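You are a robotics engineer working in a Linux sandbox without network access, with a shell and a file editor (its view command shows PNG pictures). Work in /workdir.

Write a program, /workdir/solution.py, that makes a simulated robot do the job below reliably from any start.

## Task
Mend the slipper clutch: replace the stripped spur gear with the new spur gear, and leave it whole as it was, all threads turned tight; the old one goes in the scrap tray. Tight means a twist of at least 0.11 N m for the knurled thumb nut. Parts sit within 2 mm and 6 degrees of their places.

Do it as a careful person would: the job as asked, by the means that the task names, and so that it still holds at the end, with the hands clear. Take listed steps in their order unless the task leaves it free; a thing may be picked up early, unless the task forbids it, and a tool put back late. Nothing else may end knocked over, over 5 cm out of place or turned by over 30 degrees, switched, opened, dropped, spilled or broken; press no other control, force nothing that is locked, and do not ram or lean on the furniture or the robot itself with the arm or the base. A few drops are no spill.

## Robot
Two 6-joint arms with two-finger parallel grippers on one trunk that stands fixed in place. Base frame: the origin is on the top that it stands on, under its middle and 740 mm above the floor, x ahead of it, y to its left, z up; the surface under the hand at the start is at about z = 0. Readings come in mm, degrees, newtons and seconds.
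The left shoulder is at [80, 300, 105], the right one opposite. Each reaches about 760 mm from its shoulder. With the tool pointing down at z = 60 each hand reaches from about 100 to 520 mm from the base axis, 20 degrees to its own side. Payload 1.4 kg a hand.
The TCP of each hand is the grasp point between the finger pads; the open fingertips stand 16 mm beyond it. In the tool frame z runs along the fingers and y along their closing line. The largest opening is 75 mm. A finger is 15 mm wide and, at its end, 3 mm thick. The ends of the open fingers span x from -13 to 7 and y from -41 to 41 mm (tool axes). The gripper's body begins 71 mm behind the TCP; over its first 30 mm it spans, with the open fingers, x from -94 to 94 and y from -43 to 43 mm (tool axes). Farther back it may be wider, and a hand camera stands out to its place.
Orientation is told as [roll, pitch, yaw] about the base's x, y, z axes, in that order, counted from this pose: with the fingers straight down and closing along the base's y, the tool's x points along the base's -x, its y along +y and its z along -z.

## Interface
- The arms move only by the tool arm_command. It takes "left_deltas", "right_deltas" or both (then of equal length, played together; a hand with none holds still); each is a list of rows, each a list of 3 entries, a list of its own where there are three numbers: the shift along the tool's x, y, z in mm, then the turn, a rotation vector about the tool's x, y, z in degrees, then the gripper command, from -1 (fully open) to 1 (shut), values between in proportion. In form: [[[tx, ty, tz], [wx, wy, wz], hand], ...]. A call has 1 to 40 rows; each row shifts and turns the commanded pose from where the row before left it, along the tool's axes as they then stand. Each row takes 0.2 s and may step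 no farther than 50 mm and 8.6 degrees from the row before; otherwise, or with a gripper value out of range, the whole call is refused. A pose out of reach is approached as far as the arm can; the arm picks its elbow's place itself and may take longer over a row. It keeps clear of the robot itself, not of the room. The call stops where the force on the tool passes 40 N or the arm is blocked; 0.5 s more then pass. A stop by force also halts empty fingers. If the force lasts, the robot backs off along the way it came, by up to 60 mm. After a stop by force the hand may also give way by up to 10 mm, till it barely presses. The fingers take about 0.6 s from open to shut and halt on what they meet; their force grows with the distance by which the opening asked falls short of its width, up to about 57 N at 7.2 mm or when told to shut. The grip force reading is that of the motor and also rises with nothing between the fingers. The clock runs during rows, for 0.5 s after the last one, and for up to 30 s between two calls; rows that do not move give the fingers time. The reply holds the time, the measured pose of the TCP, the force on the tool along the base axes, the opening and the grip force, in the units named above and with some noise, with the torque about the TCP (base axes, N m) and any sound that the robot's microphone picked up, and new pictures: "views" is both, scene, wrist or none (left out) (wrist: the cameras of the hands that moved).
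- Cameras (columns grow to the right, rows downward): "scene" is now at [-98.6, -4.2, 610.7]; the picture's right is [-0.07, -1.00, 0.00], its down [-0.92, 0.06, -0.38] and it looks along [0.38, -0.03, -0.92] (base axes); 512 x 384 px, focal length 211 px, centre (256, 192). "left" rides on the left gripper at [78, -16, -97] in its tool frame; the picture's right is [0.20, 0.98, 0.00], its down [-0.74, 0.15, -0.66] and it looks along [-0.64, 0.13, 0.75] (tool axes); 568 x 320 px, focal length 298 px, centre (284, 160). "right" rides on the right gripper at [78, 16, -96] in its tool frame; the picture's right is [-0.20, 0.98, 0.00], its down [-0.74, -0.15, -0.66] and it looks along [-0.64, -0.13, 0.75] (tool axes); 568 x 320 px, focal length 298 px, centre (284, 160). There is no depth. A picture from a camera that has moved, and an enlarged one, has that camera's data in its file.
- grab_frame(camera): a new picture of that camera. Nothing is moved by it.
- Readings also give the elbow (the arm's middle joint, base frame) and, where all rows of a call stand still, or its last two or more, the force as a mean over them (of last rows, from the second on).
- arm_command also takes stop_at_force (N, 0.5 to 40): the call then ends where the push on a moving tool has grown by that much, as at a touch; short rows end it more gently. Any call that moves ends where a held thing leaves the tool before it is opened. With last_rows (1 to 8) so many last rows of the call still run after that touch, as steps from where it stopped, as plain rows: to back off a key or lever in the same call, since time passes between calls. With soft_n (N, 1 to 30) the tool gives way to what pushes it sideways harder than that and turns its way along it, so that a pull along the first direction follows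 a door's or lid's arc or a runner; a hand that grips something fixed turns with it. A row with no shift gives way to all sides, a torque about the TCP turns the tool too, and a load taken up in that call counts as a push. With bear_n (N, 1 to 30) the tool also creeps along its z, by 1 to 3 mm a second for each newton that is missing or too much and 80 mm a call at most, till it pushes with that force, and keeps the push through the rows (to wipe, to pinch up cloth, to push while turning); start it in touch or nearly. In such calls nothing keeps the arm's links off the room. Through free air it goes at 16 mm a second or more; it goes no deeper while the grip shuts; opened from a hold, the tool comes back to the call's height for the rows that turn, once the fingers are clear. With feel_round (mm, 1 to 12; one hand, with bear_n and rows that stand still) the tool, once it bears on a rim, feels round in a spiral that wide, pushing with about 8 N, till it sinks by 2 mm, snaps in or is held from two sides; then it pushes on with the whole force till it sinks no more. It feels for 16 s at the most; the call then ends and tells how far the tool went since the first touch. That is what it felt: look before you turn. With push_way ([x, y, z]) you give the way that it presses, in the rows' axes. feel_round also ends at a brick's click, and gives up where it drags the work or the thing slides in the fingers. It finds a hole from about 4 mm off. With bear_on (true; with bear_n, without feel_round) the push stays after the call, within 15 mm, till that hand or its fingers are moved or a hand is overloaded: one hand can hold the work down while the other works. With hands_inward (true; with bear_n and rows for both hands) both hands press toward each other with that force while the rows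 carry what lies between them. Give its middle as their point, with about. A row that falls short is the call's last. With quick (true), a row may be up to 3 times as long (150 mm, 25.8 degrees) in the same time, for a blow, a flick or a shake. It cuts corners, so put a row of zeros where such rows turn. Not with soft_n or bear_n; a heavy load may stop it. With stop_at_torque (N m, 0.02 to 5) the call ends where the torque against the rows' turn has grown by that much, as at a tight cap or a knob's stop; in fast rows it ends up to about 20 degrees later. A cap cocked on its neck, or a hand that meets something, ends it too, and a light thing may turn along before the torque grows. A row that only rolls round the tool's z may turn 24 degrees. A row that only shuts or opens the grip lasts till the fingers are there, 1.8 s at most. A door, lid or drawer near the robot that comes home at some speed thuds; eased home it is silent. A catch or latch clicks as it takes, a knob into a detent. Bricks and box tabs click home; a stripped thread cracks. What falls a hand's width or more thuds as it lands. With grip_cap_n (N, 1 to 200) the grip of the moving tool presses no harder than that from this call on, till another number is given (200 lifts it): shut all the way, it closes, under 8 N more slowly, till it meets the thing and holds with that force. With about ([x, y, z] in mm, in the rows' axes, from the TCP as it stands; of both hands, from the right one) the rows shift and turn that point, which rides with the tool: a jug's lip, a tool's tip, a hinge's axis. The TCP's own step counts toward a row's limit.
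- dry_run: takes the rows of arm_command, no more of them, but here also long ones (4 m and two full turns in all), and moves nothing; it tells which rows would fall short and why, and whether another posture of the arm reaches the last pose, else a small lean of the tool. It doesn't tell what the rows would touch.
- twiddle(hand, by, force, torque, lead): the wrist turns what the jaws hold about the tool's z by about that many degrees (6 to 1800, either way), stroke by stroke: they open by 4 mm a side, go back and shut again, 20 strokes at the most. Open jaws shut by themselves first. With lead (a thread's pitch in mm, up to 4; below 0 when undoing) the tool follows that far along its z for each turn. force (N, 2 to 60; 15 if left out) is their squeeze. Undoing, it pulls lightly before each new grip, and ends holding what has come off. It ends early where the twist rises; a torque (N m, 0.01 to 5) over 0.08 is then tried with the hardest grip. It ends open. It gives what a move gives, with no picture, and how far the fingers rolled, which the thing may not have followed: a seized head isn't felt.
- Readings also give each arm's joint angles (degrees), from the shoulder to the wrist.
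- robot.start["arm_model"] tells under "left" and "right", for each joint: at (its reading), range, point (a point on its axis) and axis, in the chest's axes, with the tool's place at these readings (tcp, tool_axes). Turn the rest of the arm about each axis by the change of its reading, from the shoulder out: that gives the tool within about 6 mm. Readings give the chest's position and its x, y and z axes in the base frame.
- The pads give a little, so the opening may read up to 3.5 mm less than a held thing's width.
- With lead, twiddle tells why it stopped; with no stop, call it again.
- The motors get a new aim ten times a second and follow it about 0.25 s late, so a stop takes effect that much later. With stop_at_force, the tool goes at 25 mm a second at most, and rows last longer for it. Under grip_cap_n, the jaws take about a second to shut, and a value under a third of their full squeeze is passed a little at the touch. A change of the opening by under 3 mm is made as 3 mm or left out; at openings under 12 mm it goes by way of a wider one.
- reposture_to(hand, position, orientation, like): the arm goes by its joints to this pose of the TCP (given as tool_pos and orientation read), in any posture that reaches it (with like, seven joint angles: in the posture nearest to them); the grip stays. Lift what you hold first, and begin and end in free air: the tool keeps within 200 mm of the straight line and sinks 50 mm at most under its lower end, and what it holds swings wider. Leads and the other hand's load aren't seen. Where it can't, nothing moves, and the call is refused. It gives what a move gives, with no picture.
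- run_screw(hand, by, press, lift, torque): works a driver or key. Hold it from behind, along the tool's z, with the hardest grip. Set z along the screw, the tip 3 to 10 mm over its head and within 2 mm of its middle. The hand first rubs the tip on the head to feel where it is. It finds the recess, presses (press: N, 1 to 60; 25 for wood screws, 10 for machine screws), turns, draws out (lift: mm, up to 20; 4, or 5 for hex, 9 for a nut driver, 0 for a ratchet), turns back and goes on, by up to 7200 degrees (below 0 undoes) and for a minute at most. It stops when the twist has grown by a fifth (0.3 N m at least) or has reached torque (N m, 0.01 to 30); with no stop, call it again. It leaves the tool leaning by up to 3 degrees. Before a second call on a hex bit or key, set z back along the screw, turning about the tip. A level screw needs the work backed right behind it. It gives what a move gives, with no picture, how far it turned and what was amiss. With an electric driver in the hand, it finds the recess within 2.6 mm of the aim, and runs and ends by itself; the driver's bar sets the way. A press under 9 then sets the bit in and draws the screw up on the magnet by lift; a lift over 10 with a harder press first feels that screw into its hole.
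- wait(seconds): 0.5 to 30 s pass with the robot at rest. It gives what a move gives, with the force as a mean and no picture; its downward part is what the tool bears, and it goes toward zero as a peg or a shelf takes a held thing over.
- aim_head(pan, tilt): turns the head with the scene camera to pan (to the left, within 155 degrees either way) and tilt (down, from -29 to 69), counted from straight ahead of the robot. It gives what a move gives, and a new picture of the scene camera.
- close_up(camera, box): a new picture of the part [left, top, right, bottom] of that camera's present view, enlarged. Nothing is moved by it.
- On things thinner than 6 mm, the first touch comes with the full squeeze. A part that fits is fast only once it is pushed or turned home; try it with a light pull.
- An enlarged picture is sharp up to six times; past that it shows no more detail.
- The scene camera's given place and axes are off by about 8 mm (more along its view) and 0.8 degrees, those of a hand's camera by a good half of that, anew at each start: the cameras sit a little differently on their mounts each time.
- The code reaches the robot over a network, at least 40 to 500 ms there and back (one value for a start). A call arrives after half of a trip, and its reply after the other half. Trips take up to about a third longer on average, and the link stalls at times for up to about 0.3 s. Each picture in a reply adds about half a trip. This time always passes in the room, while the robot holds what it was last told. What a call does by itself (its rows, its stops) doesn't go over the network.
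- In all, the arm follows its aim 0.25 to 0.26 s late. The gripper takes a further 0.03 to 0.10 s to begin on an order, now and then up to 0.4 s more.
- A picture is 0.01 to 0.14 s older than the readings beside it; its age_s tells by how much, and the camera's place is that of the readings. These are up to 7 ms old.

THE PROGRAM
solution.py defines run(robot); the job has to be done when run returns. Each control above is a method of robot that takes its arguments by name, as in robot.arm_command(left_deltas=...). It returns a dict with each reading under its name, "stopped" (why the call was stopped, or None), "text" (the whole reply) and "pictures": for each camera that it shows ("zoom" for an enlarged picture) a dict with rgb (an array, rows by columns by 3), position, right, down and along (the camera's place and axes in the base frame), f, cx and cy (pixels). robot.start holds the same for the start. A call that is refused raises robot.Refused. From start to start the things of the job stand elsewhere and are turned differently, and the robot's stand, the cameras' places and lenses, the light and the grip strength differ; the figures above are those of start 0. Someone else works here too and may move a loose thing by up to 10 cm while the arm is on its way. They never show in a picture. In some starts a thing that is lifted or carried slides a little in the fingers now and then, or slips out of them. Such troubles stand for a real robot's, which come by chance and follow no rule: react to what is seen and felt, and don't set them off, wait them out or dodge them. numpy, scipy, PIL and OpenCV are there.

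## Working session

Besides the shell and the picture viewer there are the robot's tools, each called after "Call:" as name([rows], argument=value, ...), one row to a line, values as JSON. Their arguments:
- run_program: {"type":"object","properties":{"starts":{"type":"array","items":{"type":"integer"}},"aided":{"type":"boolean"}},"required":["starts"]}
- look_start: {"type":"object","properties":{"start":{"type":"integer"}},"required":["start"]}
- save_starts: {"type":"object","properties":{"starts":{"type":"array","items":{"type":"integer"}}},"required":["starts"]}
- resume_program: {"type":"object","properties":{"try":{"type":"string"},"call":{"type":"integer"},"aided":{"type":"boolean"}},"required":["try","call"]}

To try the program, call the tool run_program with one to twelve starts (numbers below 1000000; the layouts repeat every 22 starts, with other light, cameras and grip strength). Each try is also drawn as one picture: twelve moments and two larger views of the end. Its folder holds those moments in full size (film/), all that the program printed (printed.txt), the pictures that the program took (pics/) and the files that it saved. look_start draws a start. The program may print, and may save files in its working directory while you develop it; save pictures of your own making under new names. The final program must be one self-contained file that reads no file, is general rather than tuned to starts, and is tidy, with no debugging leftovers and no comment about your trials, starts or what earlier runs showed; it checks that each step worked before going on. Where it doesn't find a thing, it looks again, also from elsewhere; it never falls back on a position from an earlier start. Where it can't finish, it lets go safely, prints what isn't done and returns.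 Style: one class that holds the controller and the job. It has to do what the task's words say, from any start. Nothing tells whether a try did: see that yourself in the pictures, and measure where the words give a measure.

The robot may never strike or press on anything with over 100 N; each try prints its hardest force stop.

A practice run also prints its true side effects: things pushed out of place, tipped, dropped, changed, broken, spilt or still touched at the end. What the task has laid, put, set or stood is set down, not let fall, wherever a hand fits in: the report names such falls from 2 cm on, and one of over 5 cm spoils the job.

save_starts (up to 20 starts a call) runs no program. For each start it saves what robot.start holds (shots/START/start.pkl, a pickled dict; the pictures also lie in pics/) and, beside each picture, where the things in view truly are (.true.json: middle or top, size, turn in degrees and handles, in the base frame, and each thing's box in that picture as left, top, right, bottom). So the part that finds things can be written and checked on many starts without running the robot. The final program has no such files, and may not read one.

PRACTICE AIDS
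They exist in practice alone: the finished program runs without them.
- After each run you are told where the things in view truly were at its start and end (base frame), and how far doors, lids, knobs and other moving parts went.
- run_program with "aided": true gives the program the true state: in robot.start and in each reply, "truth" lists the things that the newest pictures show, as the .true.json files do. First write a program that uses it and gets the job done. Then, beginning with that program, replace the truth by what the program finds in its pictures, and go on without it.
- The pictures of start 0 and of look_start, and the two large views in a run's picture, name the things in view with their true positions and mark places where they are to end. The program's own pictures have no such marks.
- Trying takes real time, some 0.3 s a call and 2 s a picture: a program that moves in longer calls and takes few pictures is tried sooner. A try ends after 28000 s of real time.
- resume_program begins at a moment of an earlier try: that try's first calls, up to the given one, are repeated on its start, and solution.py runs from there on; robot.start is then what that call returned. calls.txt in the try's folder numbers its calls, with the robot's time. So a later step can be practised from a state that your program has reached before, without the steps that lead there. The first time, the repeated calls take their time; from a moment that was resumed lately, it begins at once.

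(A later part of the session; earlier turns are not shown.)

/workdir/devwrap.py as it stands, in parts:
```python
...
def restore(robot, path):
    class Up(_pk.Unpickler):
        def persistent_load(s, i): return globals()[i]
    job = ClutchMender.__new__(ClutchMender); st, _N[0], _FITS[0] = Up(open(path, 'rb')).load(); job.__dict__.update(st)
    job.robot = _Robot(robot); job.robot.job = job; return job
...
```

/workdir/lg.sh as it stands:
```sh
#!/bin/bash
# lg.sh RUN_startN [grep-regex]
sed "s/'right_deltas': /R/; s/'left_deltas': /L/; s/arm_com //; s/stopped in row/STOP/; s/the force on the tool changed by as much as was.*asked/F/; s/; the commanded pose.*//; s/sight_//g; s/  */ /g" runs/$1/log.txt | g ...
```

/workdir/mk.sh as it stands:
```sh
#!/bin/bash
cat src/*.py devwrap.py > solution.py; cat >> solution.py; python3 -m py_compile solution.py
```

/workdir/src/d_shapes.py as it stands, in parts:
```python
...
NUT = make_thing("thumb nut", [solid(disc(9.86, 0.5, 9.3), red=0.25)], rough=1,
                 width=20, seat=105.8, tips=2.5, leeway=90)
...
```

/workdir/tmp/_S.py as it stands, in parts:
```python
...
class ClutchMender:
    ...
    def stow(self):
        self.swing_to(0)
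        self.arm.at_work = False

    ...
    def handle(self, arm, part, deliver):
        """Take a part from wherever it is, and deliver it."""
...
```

Call:
run_program(starts=[62,66,67,70,73,77], aided=true)

```text
start 62: the program ran to its end; ended at 2632 s after 1633 calls; force stops 0; side effects: none; picture: runs/036_start62/film.png
truly, at the start (base frame, mm): new spur gear middle [318.0, 243.0, 24.0], turned -155.0 degrees; gear cover middle [182.0, -2.0, 92.0], turned -135.0 degrees; scrap tray top [7.0, -148.0, 4.0], turned -135.0 degrees; peg block middle [271.0, 221.0, 13.0], turned -155.0 degrees; leaflet middle [453.0, -72.0, 133.0], turned -132.0 degrees; duct tape middle [99.0, -587.0, 24.0], turned -135.0 degrees
truly, at the end (base frame, mm): new spur gear middle [318.0, 243.0, 24.0], turned -155.0 degrees; slipper plate middle [187.0, 4.0, 86.0], turned -135.0 degrees; knurled thumb nut middle [187.0, 4.0, 111.0], turned -135.0 degrees; gear cover middle [353.0, 166.0, 23.0], turned -8.0 degrees; stripped spur gear middle [187.0, 4.0, 76.0], turned -135.0 degrees; scrap tray top [7.0, -148.0, 4.0], turned -135.0 degrees; peg block middle [271.0, 221.0, 13.0], turned -155.0 degrees; scrap tray middle [7.0, -148.0, 13.0], turned -135.0 degrees; leaflet middle [453.0, -72.0, 133.0], turned -132.0 degrees
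Trying again: dropped gear cover
Trying again: the gear cover is not to be found
Trying again: the gear cover is not to be found
Trying again: the gear cover is not to be found
Trying again: the gear cover is not to be found
Trying again: the gear cover is not to be found
Trying again: the gear cover is not to be found
Trying again: the gear cover is not to be found
Trying again: the gear cover is not to be found
Trying again: the gear cover is not to be found
Trying again: the gear cover is not to be found
Trying again: the gear cover is not to be found
Trying again: the gear cover is not to be found
Trying again: the gear cover is not to be found
Trying again: the gear cover is not to be found
Trying again: the gear cover is not to be found
Trying again: the gear cover is not to be found
Trying again: the gear cover is not to be found
Trying again: the gear cover is not to be found
Trying again: the gear cover is not to be found
Giving up: the gear cover is not to be found
Not done: the gear cover is not taken off.
Not done: the thumb nut is not taken off.
Not done: the spring is not taken off.
Not done: the slipper plate is not taken off.
Not done: the stripped gear is not put in the scrap tray.
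Not done: the new gear is not put on.
Not done: the slipper plate is not put on.
Not done: the spring is not put on.
Not done: the thumb nut is not screwed on tight.
Not done: the gear cover is not snapped on.
calls 1633

start 66: the program ran to its end; ended at 1597 s after 1155 calls; force stops 0; side effects: none; picture: runs/036_start66/film.png
truly, at the start (base frame, mm): new spur gear middle [407.0, 239.0, 24.0], turned -129.0 degrees; gear cover middle [182.0, -2.0, 92.0], turned -135.0 degrees; scrap tray top [7.0, -148.0, 4.0], turned -135.0 degrees; peg block middle [374.0, 199.0, 13.0], turned -129.0 degrees; leaflet middle [465.0, -81.0, 133.0], turned -146.0 degrees; scrap tray middle [7.0, -148.0, 13.0], turned -135.0 degrees; duct tape middle [99.0, -587.0, 24.0], turned -135.0 degrees
truly, at the end (base frame, mm): new spur gear middle [407.0, 239.0, 24.0], turned -129.0 degrees; slipper plate middle [187.0, 4.0, 86.0], turned -135.0 degrees; knurled thumb nut middle [187.0, 4.0, 111.0], turned -135.0 degrees; gear cover middle [-24.0, 198.0, 23.0], turned -146.0 degrees; stripped spur gear middle [187.0, 4.0, 76.0], turned -135.0 degrees; scrap tray top [7.0, -148.0, 4.0], turned -135.0 degrees; peg block middle [374.0, 199.0, 13.0], turned -129.0 degrees; scrap tray middle [7.0, -148.0, 13.0], turned -135.0 degrees; leaflet middle [465.0, -81.0, 133.0], turned -146.0 degrees
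Trying again: dropped gear cover
Trying again: the gear cover is not to be found
Trying again: the gear cover is not to be found
Trying again: the gear cover is not to be found
Trying again: the gear cover is not to be found
Trying again: the gear cover is not to be found
Trying again: the gear cover is not to be found
Trying again: the gear cover is not to be found
Trying again: the gear cover is not to be found
Trying again: the gear cover is not to be found
Trying again: the gear cover is not to be found
Trying again: the gear cover is not to be found
Trying again: the gear cover is not to be found
Trying again: the gear cover is not to be found
Trying again: the gear cover is not to be found
Trying again: the gear cover is not to be found
Trying again: the gear cover is not to be found
Trying again: the gear cover is not to be found
Trying again: the gear cover is not to be found
Trying again: the gear cover is not to be found
Giving up: the gear cover is not to be found
Not done: the gear cover is not taken off.
Not done: the thumb nut is not taken off.
Not done: the spring is not taken off.
Not done: the slipper plate is not taken off.
Not done: the stripped gear is not put in the scrap tray.
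Not done: the new gear is not put on.
Not done: the slipper plate is not put on.
Not done: the spring is not put on.
Not done: the thumb nut is not screwed on tight.
Not done: the gear cover is not snapped on.
calls 1155

start 67: the program ran to its end; ended at 1651 s after 1283 calls; force stops 0; side effects: none; picture: runs/036_start67/film.png
truly, at the start (base frame, mm): new spur gear middle [60.0, -106.0, 24.0], turned -39.0 degrees; gear cover middle [320.0, -136.0, 92.0], turned -45.0 degrees; scrap tray top [467.0, -311.0, 4.0], turned -45.0 degrees; scrap tray middle [467.0, -311.0, 13.0], turned -45.0 degrees; leaflet middle [509.0, 35.0, 133.0], turned -48.0 degrees; peg block middle [101.0, -139.0, 13.0], turned -39.0 degrees
truly, at the end (base frame, mm): new spur gear middle [62.0, -112.0, 26.0], turned -37.0 degrees; slipper plate middle [315.0, -131.0, 86.0], turned -45.0 degrees; slipper spring middle [315.0, -131.0, 99.0], turned -45.0 degrees; knurled thumb nut middle [315.0, -131.0, 111.0], turned -45.0 degrees; gear cover middle [117.0, -84.0, 36.0], turned 135.0 degrees; stripped spur gear middle [315.0, -131.0, 76.0], turned -45.0 degrees; scrap tray top [467.0, -311.0, 4.0], turned -45.0 degrees; peg block middle [101.0, -139.0, 13.0], turned -39.0 degrees; scrap tray middle [467.0, -311.0, 13.0], turned -45.0 degrees; leaflet middle [509.0, 35.0, 133.0], turned -48.0 degrees
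Trying again: dropped gear cover
Trying again: the gear cover is not to be found
Trying again: the gear cover is not to be found
Trying again: the gear cover is not to be found
Trying again: the gear cover is not to be found
Trying again: the gear cover is not to be found
Trying again: the gear cover is not to be found
Trying again: the gear cover is not to be found
Trying again: the gear cover is not to be found
Trying again: the gear cover is not to be found
Trying again: the gear cover is not to be found
Trying again: the gear cover is not to be found
Trying again: the gear cover is not to be found
Trying again: the gear cover is not to be found
Trying again: the gear cover is not to be found
Trying again: the gear cover is not to be found
Trying again: the gear cover is not to be found
Trying again: the gear cover is not to be found
Trying again: the gear cover is not to be found
Trying again: the gear cover is not to be found
Giving up: the gear cover is not to be found
Not done: the gear cover is not taken off.
Not done: the thumb nut is not taken off.
Not done: the spring is not taken off.
Not done: the slipper plate is not taken off.
Not done: the stripped gear is not put in the scrap tray.
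Not done: the new gear is not put on.
Not done: the slipper plate is not put on.
Not done: the spring is not put on.
Not done: the thumb nut is not screwed on tight.
Not done: the gear cover is not snapped on.
calls 1283

start 70: the program ran to its end; ended at 2971 s after 2705 calls; force stops 1, the hardest at 40 N; side effects: none; picture: runs/036_start70/film.png
truly, at the start (base frame, mm): new spur gear middle [143.0, 166.0, 24.0], turned -83.0 degrees; gear cover middle [284.0, -101.0, 92.0], turned -45.0 degrees; scrap tray top [431.0, -276.0, 4.0], turned -45.0 degrees; scrap tray middle [431.0, -276.0, 13.0], turned -45.0 degrees; leaflet middle [551.0, -6.0, 133.0], turned -38.0 degrees; peg block middle [150.0, 114.0, 13.0], turned -83.0 degrees
truly, at the end (base frame, mm): new spur gear middle [142.0, -22.0, 4.0], turned -125.0 degrees; slipper plate middle [279.0, -95.0, 86.0], turned -45.0 degrees; slipper spring middle [584.0, -602.0, 6.0], turned 30.0 degrees; knurled thumb nut middle [115.0, -100.0, 5.0], turned -40.0 degrees; gear cover middle [248.0, -258.0, 29.0], turned 11.0 degrees; stripped spur gear middle [279.0, -95.0, 76.0], turned -45.0 degrees; scrap tray top [431.0, -276.0, 4.0], turned -45.0 degrees; peg block middle [150.0, 114.0, 13.0], turned -83.0 degrees; scrap tray middle [431.0, -276.0, 13.0], turned -45.0 degrees
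Trying again: dropped thumb nut
Trying again: dropped spring
Trying again: the spring is not to be found
Trying again: the spring is not to be found
Trying again: the arm was stopped on its way
Trying again: the spring is not to be found
Trying again: the spring is not to be found
Trying again: the spring is not to be found
Trying again: the spring is not to be found
Trying again: the spring is not to be found
Trying again: the spring is not to be found
Trying again: the spring is not to be found
Trying again: the spring is not to be found
Trying again: the spring is not to be found
Trying again: the spring is not to be found
Trying again: the spring is not to be found
Trying again: the spring is not to be found
Trying again: the spring is not to be found
Trying again: the spring is not to be found
Trying again: the spring is not to be found
Giving up: the spring is not to be found
Not done: the spring is not taken off.
Not done: the slipper plate is not taken off.
Not done: the stripped gear is not put in the scrap tray.
Not done: the new gear is not put on.
Not done: the slipper plate is not put on.
Not done: the spring is not put on.
Not done: the thumb nut is not screwed on tight.
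Not done: the gear cover is not snapped on.
calls 2705

start 73: the program ran to its end; ended at 2408 s after 1540 calls; force stops 0; side effects: sl cover on the floor; picture: runs/036_start73/film.png
truly, at the start (base frame, mm): new spur gear middle [173.0, 27.0, 24.0], turned -73.0 degrees; gear cover middle [355.0, -171.0, 92.0], turned -45.0 degrees; scrap tray top [502.0, -346.0, 4.0], turned -45.0 degrees; scrap tray middle [502.0, -346.0, 13.0], turned -45.0 degrees; leaflet middle [507.0, -7.0, 133.0], turned -40.0 degrees; peg block middle [188.0, -23.0, 13.0], turned -73.0 degrees
truly, at the end (base frame, mm): new spur gear middle [173.0, 27.0, 24.0], turned -73.0 degrees; slipper plate middle [350.0, -166.0, 86.0], turned -45.0 degrees; slipper spring middle [350.0, -166.0, 99.0], turned -45.0 degrees; knurled thumb nut middle [350.0, -166.0, 111.0], turned -45.0 degrees; stripped spur gear middle [350.0, -166.0, 76.0], turned -45.0 degrees; scrap tray top [502.0, -346.0, 4.0], turned -45.0 degrees; peg block middle [188.0, -23.0, 13.0], turned -73.0 degrees; scrap tray middle [502.0, -346.0, 13.0], turned -45.0 degrees; notebook middle [14.0, 615.0, 7.0], turned -53.0 degrees; leaflet middle [507.0, -7.0, 133.0], turned -40.0 degrees
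Trying again: dropped gear cover
Trying again: the gear cover is not to be found
Trying again: the gear cover is not to be found
Trying again: the gear cover is not to be found
Trying again: the gear cover is not to be found
Trying again: the gear cover is not to be found
Trying again: the gear cover is not to be found
Trying again: the gear cover is not to be found
Trying again: the gear cover is not to be found
Trying again: the gear cover is not to be found
Trying again: the gear cover is not to be found
Trying again: the gear cover is not to be found
Trying again: the gear cover is not to be found
Trying again: the gear cover is not to be found
Trying again: the gear cover is not to be found
Trying again: the gear cover is not to be found
Trying again: the gear cover is not to be found
Trying again: the gear cover is not to be found
Trying again: the gear cover is not to be found
Trying again: the gear cover is not to be found
Giving up: the gear cover is not to be found
Not done: the gear cover is not taken off.
Not done: the thumb nut is not taken off.
Not done: the spring is not taken off.
Not done: the slipper plate is not taken off.
Not done: the stripped gear is not put in the scrap tray.
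Not done: the new gear is not put on.
Not done: the slipper plate is not put on.
Not done: the spring is not put on.
Not done: the thumb nut is not screwed on tight.
Not done: the gear cover is not snapped on.
calls 1540

start 77: the program ran to its end; ended at 767 s after 739 calls; force stops 0; side effects: none; picture: runs/036_start77/film.png
truly, at the start (base frame, mm): new spur gear middle [298.0, 213.0, 24.0], turned -172.0 degrees; gear cover middle [182.0, -2.0, 92.0], turned -135.0 degrees; scrap tray top [7.0, -148.0, 4.0], turned -135.0 degrees; peg block middle [246.0, 206.0, 13.0], turned -172.0 degrees; leaflet middle [424.0, -103.0, 133.0], turned -116.0 degrees; scrap tray middle [7.0, -148.0, 13.0], turned -135.0 degrees; duct tape middle [99.0, -587.0, 24.0], turned -135.0 degrees
truly, at the end (base frame, mm): new spur gear middle [298.0, 213.0, 24.0], turned -172.0 degrees; slipper plate middle [187.0, 4.0, 86.0], turned -135.0 degrees; slipper spring middle [187.0, 4.0, 99.0], turned -135.0 degrees; knurled thumb nut middle [187.0, 4.0, 111.0], turned -135.0 degrees; gear cover middle [67.0, 148.0, 29.0], turned 107.0 degrees; stripped spur gear middle [187.0, 4.0, 76.0], turned -135.0 degrees; scrap tray top [7.0, -148.0, 4.0], turned -135.0 degrees; peg block middle [246.0, 206.0, 13.0], turned -172.0 degrees; leaflet middle [424.0, -103.0, 133.0], turned -116.0 degrees; scrap tray middle [7.0, -148.0, 13.0], turned -135.0 degrees
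Trying again: dropped gear cover
Trying again: the gear cover is out of reach
Trying again: the gear cover is out of reach
Trying again: the gear cover is out of reach
Trying again: the gear cover is out of reach
Trying again: the gear cover is out of reach
Trying again: the gear cover is out of reach
Trying again: the gear cover is not to be found
Trying again: the gear cover is not to be found
Trying again: the gear cover is not to be found
Trying again: the gear cover is not to be found
Trying again: the gear cover is not to be found
Trying again: the gear cover is not to be found
Trying again: the gear cover is not to be found
Trying again: the gear cover is not to be found
Trying again: the gear cover is not to be found
Trying again: the gear cover is not to be found
Trying again: the gear cover is not to be found
Trying again: the gear cover is not to be found
Trying again: the gear cover is not to be found
Giving up: the gear cover is not to be found
Not done: the gear cover is not taken off.
Not done: the thumb nut is not taken off.
Not done: the spring is not taken off.
Not done: the slipper plate is not taken off.
Not done: the stripped gear is not put in the scrap tray.
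Not done: the new gear is not put on.
Not done: the slipper plate is not put on.
Not done: the spring is not put on.
Not done: the thumb nut is not screwed on tight.
Not done: the gear cover is not snapped on.
calls 739
```

```bash
cd /workdir; for s in 62 66 67 70 73 77; do echo == $s; W=150 ./lg.sh 036_start$s 'DROP|TRUTH' | head -12; done; W=200 ./lg.sh 036_start70 | grep -B14 -A2 -m1 "stopped on its way" | grep -v "seek<"
```

```text
== 62
[56 93s] DROP gear cover r 79 clutch frame [-78.1 -7.76]
[57 95s] TRUTH gear cover ([182.0, -2.0, 92.0], -135.0, 0) -> ([353.0, 166.0, 23.0], -8.0, 90)
== 66
[52 72s] DROP gear cover r 82 clutch frame [ 11.09 -82.25]
[53 74s] TRUTH gear cover ([182.0, -2.0, 92.0], -135.0, 0) -> ([-24.0, 198.0, 23.0], -146.0, 90)
== 67
[45 67s] DROP gear cover r 104 clutch frame [-75.19 -70.25]
[46 68s] TRUTH new spur gear ([60.0, -106.0, 24.0], -39.0, 0) -> ([62.0, -112.0, 26.0], -37.0, 31)
[46 68s] TRUTH gear cover ([320.0, -136.0, 92.0], -45.0, 0) -> ([117.0, -84.0, 36.0], 135.0, 162)
== 70
[50 76s] TRUTH new spur gear ([143.0, 166.0, 24.0], -83.0, 0) -> ([144.0, 166.0, 25.0], -82.0, 2)
[64 96s] TRUTH new spur gear ([144.0, 166.0, 25.0], -82.0, 2) -> ([142.0, -22.0, 4.0], -125.0, 0)
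[111 170s] TRUTH gear cover ([284.0, -101.0, 92.0], -45.0, 0) -> ([248.0, -258.0, 29.0], 11.0, 0)
[151 272s] TRUTH knurled thumb nut ([279.0, -95.0, 111.0], -45.0, 0) -> ([279.0, -95.0, 113.0], 35.0, 0)
[183 373s] TRUTH knurled thumb nut ([279.0, -95.0, 113.0], 35.0, 0) -> ([279.0, -95.0, 115.0], -50.0, 0)
[197 416s] DROP thumb nut r 54 clutch frame [ 28.13 -46.16]
[198 417s] TRUTH knurled thumb nut ([279.0, -95.0, 115.0], -50.0, 0) -> ([290.0, -174.0, 11.0], -159.0, 180)
[239 480s] TRUTH knurled thumb nut ([290.0, -174.0, 11.0], -159.0, 180) -> ([115.0, -100.0, 5.0], -40.0, 180)
[254 504s] DROP spring r 85 clutch frame [ 84.7 -14.49]
[255 506s] TRUTH slipper spring ([279.0, -95.0, 99.0], -45.0, 0) -> ([599.0, -593.0, 6.0], -150.0, 90)
[256 508s] TRUTH slipper spring ([599.0, -593.0, 6.0], -150.0, 90) -> ([584.0, -602.0, 6.0], 30.0, 90)
== 73
[47 83s] DROP gear cover r 97 clutch frame [ 70.59 -65.87]
[48 85s] TRUTH gear cover ([355.0, -171.0, 92.0], -45.0, 0) -> ([185.0, -699.0, -543.0], 33.0, 117)
[49 86s] TRUTH gear cover ([185.0, -699.0, -543.0], 33.0, 117) -> ([468.0, -759.0, -717.0], 111.0, 90)
== 77
[45 70s] DROP gear cover r 84 clutch frame [-31.5 -78.79]
[46 72s] TRUTH gear cover ([182.0, -2.0, 92.0], -135.0, 0) -> ([67.0, 148.0, 29.0], 107.0, 180)
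[566 800s] f133 lies_toppled<recover share 0.07 moved [-10.72 5.93 0.02 -0. -0.01 -0.63] at [ 297.9 -114.2 -1.6 151.1]
[566 800s] f134 lies_toppled<recover share 0.23 moved [-13.87 8.41 -0.16 -0. 0.03 3.22] at [ 299.6 -117.9 -1.8 155. ]
[566 800s] f135 lies_toppled<recover share 0.15 moved [-10.47 18.08 0.43 -0.01 -0. -7.35] at [ 302.3 -121.7 -1.2 174.4]
[566 800s] f136 lies_toppled<recover share 0.09 moved [-7.12 14.55 -0.05 -0.01 -0. 1.86] at [ 298.9 -118.2 -1.7 -176.4]
[566 800s] f137 lies_toppled<recover share 0.21 moved [-6.66 14.96 -0.52 -0.01 -0. -2.15] at [ 298.4 -118.7 -2.2 179.6]
[566 800s] <<< lies_toppled True
[566 800s] CHECKPOINT stand_up
[566 800s] >>> stand_up spring
[566 800s] >>> map_table
[567 803s] aim_hea {'pan': 0, 'tilt': 62} [293.6, -148.3, 150.5] [0.9, 0.3, 95.0] F [-0.7, -1.7, 0.2] T [0.03, 0.01, -0.01] w 75.1 0.0 
[567 803s] <<< map_table True
[568 807s] {R4} [294.5, -148.9, 150.8] [0.9, 0.3, 95.2] F [0.1, -0.3, -0.4] T [0.01, -0.02, -0.01] w 31.0 0.2 
[569 807s] dry_run {R32} ['every row is in reach']
[570 814s] {R27} [301.5, -122.1, 78.7] [-0.8, 0.4, -61.1] F [-1.6, -1.5, 0.2] T [0.04, 0.0, 0.01] w 31.0 0.2 STOP 27 (right hand): the force on the tool passed its limit at 40 N (the readings are from
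[570 814s] !!! stand_up the arm was stopped on its way
[570 814s] !!! recover the arm was stopped on its way
[570 814s] CHECKPOINT recover
```

View /workdir/runs/036_start62/film.png

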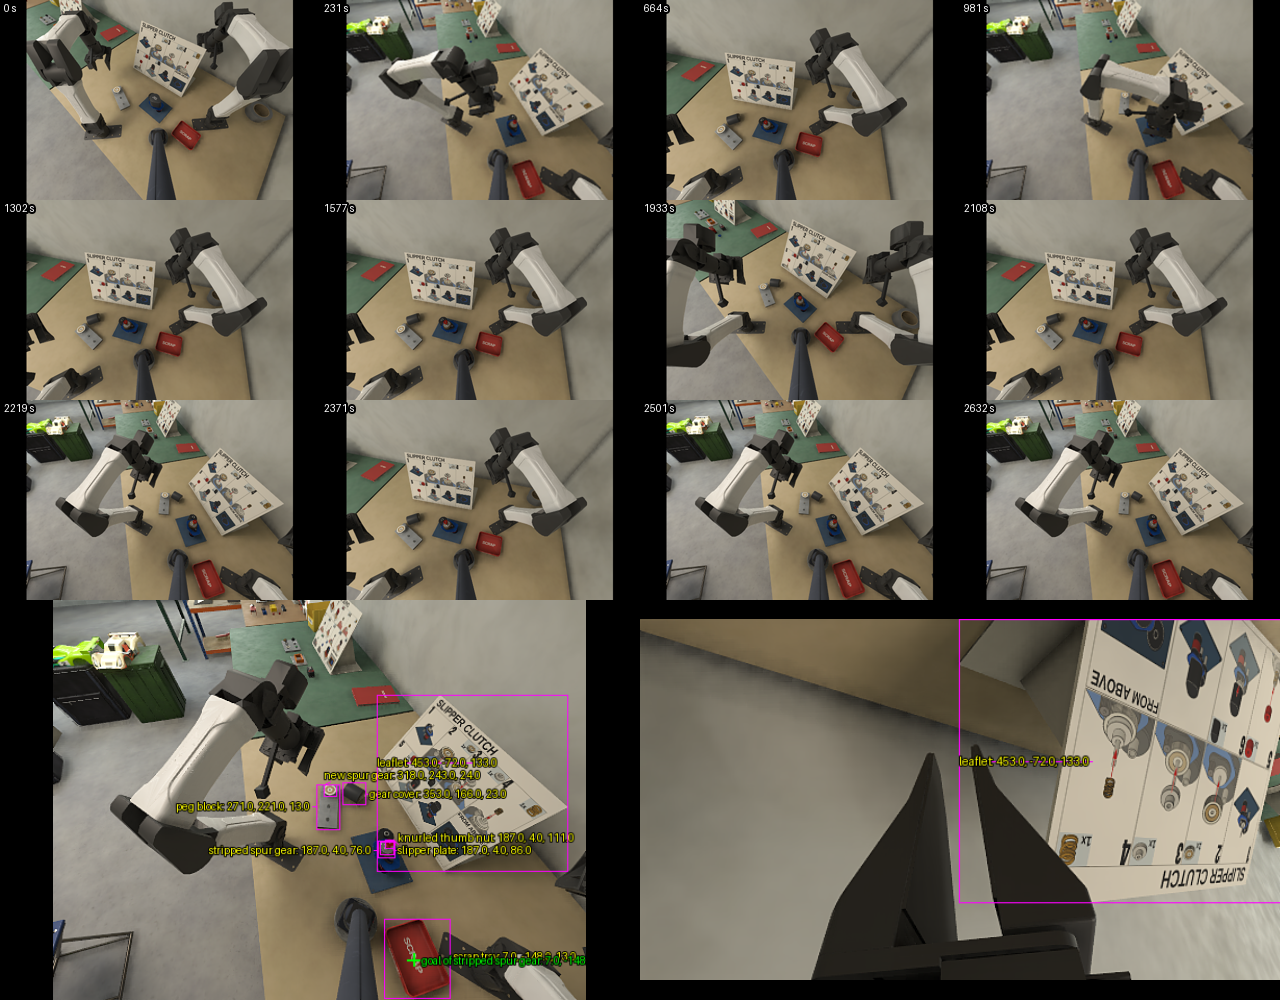

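```bash
cd /workdir
ls runs/036_start70 | grep ck_ | sort -t_ -k2 -n | head -8
```

```text
ck_15_gear.pkl
ck_65_cover.pkl
ck_112_nut.pkl
ck_198_recover.pkl
ck_240_spring.pkl
ck_255_recover.pkl
ck_381_recover.pkl
ck_508_recover.pkl
```

```bash
cd /workdir && cat > tmp/r1.py <<'E'
def run(robot):
    job = restore(robot, '/workdir/runs/036_start70/ck_240_spring.pkl')
    job.retries = 2
    job.handle(job.arm, NUT, job.screw_on); job.stow()
    print('calls', _N[0])
E
./mk.sh < tmp/r1.py; W=170 ./lg.sh 036_start70 | awk -F'[][ ]' '$2>=197 && $2<=240' | grep -vE "toppled<|seek<.*share 0.[0-4]|dry_run" | head -50
```

```text
[197 416s] {R17} [269.4, -150.2, 153.2] [0.2, 0.5, 36.5] F [1.5, 1.2, 1.1] T [0.01, 0.03, 0.03] w 18.6 40.3 
[197 416s] DROP thumb nut r 54 clutch frame [ 28.13 -46.16]
[198 417s] TRUTH knurled thumb nut ([279.0, -95.0, 115.0], -50.0, 0) -> ([290.0, -174.0, 11.0], -159.0, 180)
[198 417s] {R4} [269.3, -150.2, 153.2] [0.3, 0.5, 36.3] F [0.5, 0.3, -0.5] T [-0.02, -0.01, 0.01] w 39.7 0.1 ['heard: thud']
[198 417s] CHECKPOINT recover
[198 417s] >>> recover thumb nut
[199 419s] {R4} [269.2, -150.1, 153.2] [0.3, 0.5, 36.3] F [0.1, 0.4, 0.5] T [-0.03, 0.0, 0.02] w 74.5 0.1 
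[199 419s] >>> seek_again thumb nut
[201 421s] {R4} [213.3, -191.0, 152.2] [0.3, 0.4, 36.3] F [0.7, 1.2, 1.1] T [0.0, -0.04, -0.01] w 74.5 0.1 
[201 421s] >>> seek thumb nut
[203 421s] f037 seek<seek_again share 0.97 moved [-3.31 -0.75 5.2 0.02 0.04 -0. ] at [ 294.2 -170.7 5.2 -0. ]
[203 421s] <<< seek [ 294.2 -170.73 5.2 0. 0. -0. ]
[203 421s] >>> lies_toppled thumb nut
[204 425s] {R4} [213.0, -190.8, 152.1] [0.3, 0.5, 36.4] F [0.9, -0.1, 0.4] T [-0.04, -0.03, 0.0] w 74.5 0.0 
[206 429s] {R13} [255.3, -158.0, 153.0] [-0.7, 0.8, -25.8] F [-1.3, -2.2, -1.2] T [-0.03, -0.01, 0.04] w 74.5 0.1 
[209 433s] {R12} [257.1, -193.5, 152.2] [0.2, 0.9, 28.8] F [-1.2, -1.1, -0.5] T [0.01, 0.0, -0.01] w 74.5 0.1 
[212 437s] {R12} [287.6, -214.4, 152.0] [0.7, 0.2, 83.7] F [-2.2, -0.9, -2.3] T [0.02, -0.01, -0.02] w 74.5 0.1 
[213 437s] <<< lies_toppled False
[213 437s] >>> pick_up thumb nut
[214 442s] {R4} [288.1, -214.0, 152.2] [0.7, 0.2, 83.9] F [-0.1, 0.2, 0.3] T [0.04, 0.01, -0.02] w 37.7 0.1 
[216 448s] {R25} [291.6, -175.8, 69.3] [-0.2, 0.4, -46.5] F [1.4, 0.1, 1.5] T [-0.01, 0.01, -0.03] w 37.7 0.0 
[217 448s] f065 home_in share 0.93 moved [-0.45 2.19 -0.14 -0. 0.01 0.01] at [ 293.6 -170.9 4.7 0. ]
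[218 451s] {R6, 'stop_at_force': 5} [291.0, -173.1, 38.6] [-0.3, 0.4, -46.0] F [-0.1, 0.4, 1.4] T [-0.02, 0.02, -0.04] w 37.7 0.0 
[219 452s] {R2, 'stop_at_force': 5} [290.9, -172.8, 28.9] [-0.3, 0.4, -46.0] F [0.3, 0.1, 1.9] T [0.02, -0.02, 0.01] w 37.7 0.0 
[220 453s] {R1} [290.7, -174.0, 27.6] [-0.7, 0.7, -46.1] F [-1.1, 0.1, -0.4] T [-0.01, -0.03, -0.03] w 37.7 0.1 
[221 454s] {R1} [290.6, -173.9, 27.6] [-0.7, 0.7, -46.1] F [0.2, 1.0, 1.0] T [-0.02, 0.01, 0.05] w 37.7 0.0 
[222 455s] {R1} [290.4, -174.0, 28.0] [-0.8, 0.7, -46.1] F [-0.8, -0.5, -1.1] T [-0.01, -0.03, -0.01] w 37.7 0.0 
[223 455s] f066 grasp share 0.95 moved [ 0.12 0.07 0.91 0.01 0.01 -0.07] at [ 293.8 -170.9 5.6 -0.1]
[224 457s] {R1, 'stop_at_force': 5} [290.4, -173.7, 25.3] [-0.7, 0.7, -46.1] F [-0.8, -0.1, 1.1] T [0.01, 0.02, -0.02] w 37.7 0.1 
[225 460s] {R6, 'grip_cap_n': 40} [290.9, -173.9, 24.4] [-0.9, 0.5, -46.3] F [0.2, -0.2, 0.4] T [0.0, -0.01, -0.01] w 18.6 40.2 
[226 461s] {R3} [290.4, -174.4, 35.6] [-0.9, 0.5, -46.3] F [-1.9, -0.5, -0.7] T [0.03, 0.0, -0.01] w 18.6 40.1 
[227 461s] f067 held<grasp share 0.98 moved [-0.14 0.76 -0.35 -0.41 0.39 -0. ] at [ 0.7 -0.2 18.9 -46.1]
[227 461s] f068 held<grasp share 0.98 moved [-0.09 0.74 -0.42 -0.95 0.32 0. ] at [ 0.6 -0.2 19. -46.1]
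[227 461s] >>> lay_aside thumb nut
[227 461s] >>> map_table
[228 463s] aim_hea {'pan': 0, 'tilt': 62} [290.4, -174.2, 36.0] [-0.9, 0.5, -46.3] F [0.3, 0.8, -1.5] T [0.01, -0.01, 0.0] w 18.6 40.1 
[228 463s] <<< map_table True
[233 472s] {R26} [119.1, -99.7, 45.4] [0.4, 1.2, 73.2] F [-0.3, 0.3, 0.4] T [-0.01, 0.01, -0.04] w 18.6 39.9 
[234 472s] f069 held<lay_aside share 0.98 moved [-0.01 0.04 0.04 -0.07 0.17 0. ] at [ 0.8 -0.2 18.8 -46.1]
[234 472s] f070 held<lay_aside share 0.97 moved [-0.04 0.1 0.13 -0.19 0.62 0. ] at [ 0.8 -0.2 18.8 -46.1]
[235 474s] {R1} [119.0, -99.8, 32.2] [0.4, 1.2, 73.2] F [-0.1, -1.1, 1.7] T [-0.02, -0.02, -0.01] w 18.6 39.6 
[236 476s] {R6, 'stop_at_force': 5} [118.7, -100.9, 21.1] [0.4, 1.3, 73.2] F [-0.3, 0.2, -0.7] T [-0.03, -0.02, 0.0] w 18.6 40.0 STOP 6 (right hand): F
[237 477s] {R3, 'stop_at_force': 9} [118.7, -101.0, 21.1] [0.4, 1.3, 73.2] F [-0.7, 0.8, 0.3] T [-0.04, 0.01, -0.02] w 18.6 40.0 STOP 3 (right hand): F
[238 478s] {R1} [118.7, -100.9, 21.4] [0.4, 1.3, 73.2] F [0.7, 0.7, 0.4] T [0.01, -0.02, -0.01] w 18.6 40.3 
[239 480s] TRUTH knurled thumb nut ([290.0, -174.0, 11.0], -159.0, 180) -> ([115.0, -100.0, 5.0], -40.0, 180)
[239 480s] {R4} [118.5, -101.1, 21.4] [0.4, 1.3, 73.2] F [-0.7, 0.5, 0.1] T [-0.01, -0.01, 0.01] w 33.6 0.1 
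[240 482s] {R2} [118.1, -101.7, 44.1] [0.4, 1.4, 73.3] F [-0.4, -0.2, -1.5] T [0.02, -0.01, 0.03] w 33.6 0.0 
[240 482s] CHECKPOINT spring
[240 482s] >>> handle right spring
[240 482s] >>> take_off spring
```

Call:
resume_program(try="runs/036_start70", call=240, aided=true)

```text
start 70: the program crashed; ended at 2251 s after 661 calls; force stops 0; side effects: sl nut is still touched; picture: runs/037_start70/film.png
truly, at the start (base frame, mm): new spur gear middle [143.0, 166.0, 24.0], turned -83.0 degrees; gear cover middle [284.0, -101.0, 92.0], turned -45.0 degrees; scrap tray top [431.0, -276.0, 4.0], turned -45.0 degrees; scrap tray middle [431.0, -276.0, 13.0], turned -45.0 degrees; leaflet middle [551.0, -6.0, 133.0], turned -38.0 degrees; peg block middle [150.0, 114.0, 13.0], turned -83.0 degrees
truly, at the end (base frame, mm): new spur gear middle [142.0, -22.0, 4.0], turned -125.0 degrees; slipper plate middle [279.0, -95.0, 86.0], turned -66.0 degrees; slipper spring middle [279.0, -96.0, 99.0], turned 169.0 degrees; knurled thumb nut middle [279.0, -96.0, 112.0], turned 142.0 degrees; gear cover middle [248.0, -258.0, 29.0], turned 11.0 degrees; stripped spur gear middle [279.0, -95.0, 76.0], turned -55.0 degrees; scrap tray top [431.0, -276.0, 4.0], turned -45.0 degrees; scrap tray middle [431.0, -276.0, 13.0], turned -45.0 degrees; peg block middle [150.0, 114.0, 13.0], turned -83.0 degrees; leaflet middle [551.0, -6.0, 133.0], turned -38.0 degrees
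Trying again: the nut does not come tight
Trying again: the nut does not come tight
Traceback (most recent call last):
  File "solution.py", line 1624, in run
    job.handle(job.arm, NUT, job.screw_on); job.stow()
    ~~~~~~~~~~^^^^^^^^^^^^^^^^^^^^^^^^^^^^
  File "solution.py", line 1608, in g
    try: r = f(self, *a, **k)
             ~^^^^^^^^^^^^^^^
  File "solution.py", line 1460, in handle
    return deliver(part)
  File "solution.py", line 1608, in g
    try: r = f(self, *a, **k)
             ~^^^^^^^^^^^^^^^
  File "solution.py", line 1418, in screw_on
    raise RuntimeError("the nut does not come tight")
RuntimeError: the nut does not come tight
```

```bash
cd /workdir && W=190 ./lg.sh 037_start70 'TRUTH|<<< (lies|tighten|nut_is|on_shaft|lower)|!!!|>>> (stand|screw|pick)' | head -50
```

```text
[240 0s] >>> pick_up thumb nut
[253 499s] >>> screw_on thumb nut
[324 602s] <<< lower_onto_shaft [ -1.92 1.97 106.18 0.25 -0.22 -128.09]
[326 610s] <<< nut_is_loose True
[344 636s] <<< lower_onto_shaft [ -1.79 -0.01 105.57 1.01 0.81 31.93]
[345 638s] TRUTH knurled thumb nut ([115.0, -100.0, 5.0], -40.0, 180) -> ([280.0, -96.0, 111.0], -171.0, 180)
[349 648s] TRUTH knurled thumb nut ([280.0, -96.0, 111.0], -171.0, 180) -> ([279.0, -96.0, 111.0], -172.0, 179)
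[351 656s] <<< nut_is_loose True
[352 658s] <<< lower_onto_shaft [ -2.46 1.98 110.77 0.84 -0.86 160.11]
[353 660s] TRUTH knurled thumb nut ([279.0, -96.0, 111.0], -172.0, 179) -> ([280.0, -96.0, 111.0], -12.0, 180)
[358 677s] <<< nut_is_loose True
[359 679s] <<< lower_onto_shaft [ -2.84 1.52 110.78 0.7 -0.71 160.01]
[363 690s] TRUTH knurled thumb nut ([280.0, -96.0, 111.0], -12.0, 180) -> ([280.0, -96.0, 111.0], 147.0, 179)
[365 698s] <<< nut_is_loose True
[366 700s] <<< lower_onto_shaft [ -2.94 2.36 110.75 0.72 -0.43 160.11]
[367 702s] TRUTH knurled thumb nut ([280.0, -96.0, 111.0], 147.0, 179) -> ([280.0, -96.0, 111.0], -53.0, 180)
[370 711s] TRUTH slipper spring ([279.0, -95.0, 99.0], -45.0, 0) -> ([280.0, -96.0, 99.0], 39.0, 2)
[370 711s] TRUTH knurled thumb nut ([280.0, -96.0, 111.0], -53.0, 180) -> ([279.0, -96.0, 111.0], -55.0, 178)
[371 719s] TRUTH slipper spring ([280.0, -96.0, 99.0], 39.0, 2) -> ([280.0, -96.0, 99.0], -37.0, 1)
[372 720s] TRUTH slipper spring ([280.0, -96.0, 99.0], -37.0, 1) -> ([279.0, -96.0, 99.0], -37.0, 0)
[372 720s] <<< nut_is_loose True
[373 721s] <<< lower_onto_shaft [ -1.64 1.13 110.65 1.13 -0.59 160.6 ]
[374 723s] TRUTH knurled thumb nut ([279.0, -96.0, 111.0], -55.0, 178) -> ([279.0, -96.0, 111.0], 106.0, 180)
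[378 741s] <<< nut_is_loose True
[379 742s] <<< lower_onto_shaft [ -2.12 1.52 110.79 0.98 -0.72 160.21]
[383 754s] TRUTH slipper spring ([279.0, -96.0, 99.0], -37.0, 0) -> ([280.0, -96.0, 99.0], -128.0, 1)
[383 754s] TRUTH knurled thumb nut ([279.0, -96.0, 111.0], 106.0, 180) -> ([279.0, -95.0, 111.0], -97.0, 179)
[384 761s] TRUTH slipper spring ([280.0, -96.0, 99.0], -128.0, 1) -> ([279.0, -96.0, 99.0], 144.0, 0)
[386 763s] <<< nut_is_loose False
[387 765s] TRUTH knurled thumb nut ([279.0, -95.0, 111.0], -97.0, 179) -> ([279.0, -96.0, 111.0], 64.0, 180)
[389 774s] TRUTH knurled thumb nut ([279.0, -96.0, 111.0], 64.0, 180) -> ([279.0, -96.0, 111.0], 63.0, 179)
[391 782s] TRUTH knurled thumb nut ([279.0, -96.0, 111.0], 63.0, 179) -> ([280.0, -96.0, 111.0], -136.0, 180)
[394 792s] TRUTH knurled thumb nut ([280.0, -96.0, 111.0], -136.0, 180) -> ([279.0, -96.0, 111.0], -140.0, 179)
[396 801s] TRUTH knurled thumb nut ([279.0, -96.0, 111.0], -140.0, 179) -> ([279.0, -96.0, 111.0], 21.0, 180)
[398 810s] TRUTH slipper spring ([279.0, -96.0, 99.0], 144.0, 0) -> ([279.0, -96.0, 99.0], 132.0, 1)
[398 810s] TRUTH knurled thumb nut ([279.0, -96.0, 111.0], 21.0, 180) -> ([279.0, -96.0, 111.0], 19.0, 179)
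[399 817s] TRUTH slipper spring ([279.0, -96.0, 99.0], 132.0, 1) -> ([279.0, -96.0, 99.0], 127.0, 0)
[400 818s] TRUTH knurled thumb nut ([279.0, -96.0, 111.0], 19.0, 179) -> ([280.0, -96.0, 111.0], 179.0, 180)
[402 827s] TRUTH knurled thumb nut ([280.0, -96.0, 111.0], 179.0, 180) -> ([279.0, -96.0, 111.0], 178.0, 179)
[404 836s] TRUTH knurled thumb nut ([279.0, -96.0, 111.0], 178.0, 179) -> ([279.0, -96.0, 111.0], -22.0, 180)
[417 883s] TRUTH knurled thumb nut ([279.0, -96.0, 111.0], -22.0, 180) -> ([279.0, -96.0, 112.0], -64.0, 179)
[419 891s] TRUTH knurled thumb nut ([279.0, -96.0, 112.0], -64.0, 179) -> ([279.0, -96.0, 111.0], 97.0, 180)
[451 997s] TRUTH slipper spring ([279.0, -96.0, 99.0], 127.0, 0) -> ([279.0, -96.0, 99.0], 92.0, 1)
[451 997s] TRUTH knurled thumb nut ([279.0, -96.0, 111.0], 97.0, 180) -> ([279.0, -95.0, 111.0], 176.0, 179)
[452 1004s] TRUTH slipper spring ([279.0, -96.0, 99.0], 92.0, 1) -> ([279.0, -96.0, 99.0], 63.0, 0)
[453 1006s] TRUTH knurled thumb nut ([279.0, -95.0, 111.0], 176.0, 179) -> ([279.0, -96.0, 111.0], -24.0, 180)
[462 1036s] TRUTH knurled thumb nut ([279.0, -96.0, 111.0], -24.0, 180) -> ([279.0, -96.0, 111.0], 132.0, 179)
[464 1044s] TRUTH knurled thumb nut ([279.0, -96.0, 111.0], 132.0, 179) -> ([279.0, -96.0, 111.0], -66.0, 180)
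[471 1071s] TRUTH knurled thumb nut ([279.0, -96.0, 111.0], -66.0, 180) -> ([279.0, -96.0, 111.0], 91.0, 179)
[473 1080s] TRUTH knurled thumb nut ([279.0, -96.0, 111.0], 91.0, 179) -> ([279.0, -96.0, 111.0], -109.0, 180)
```

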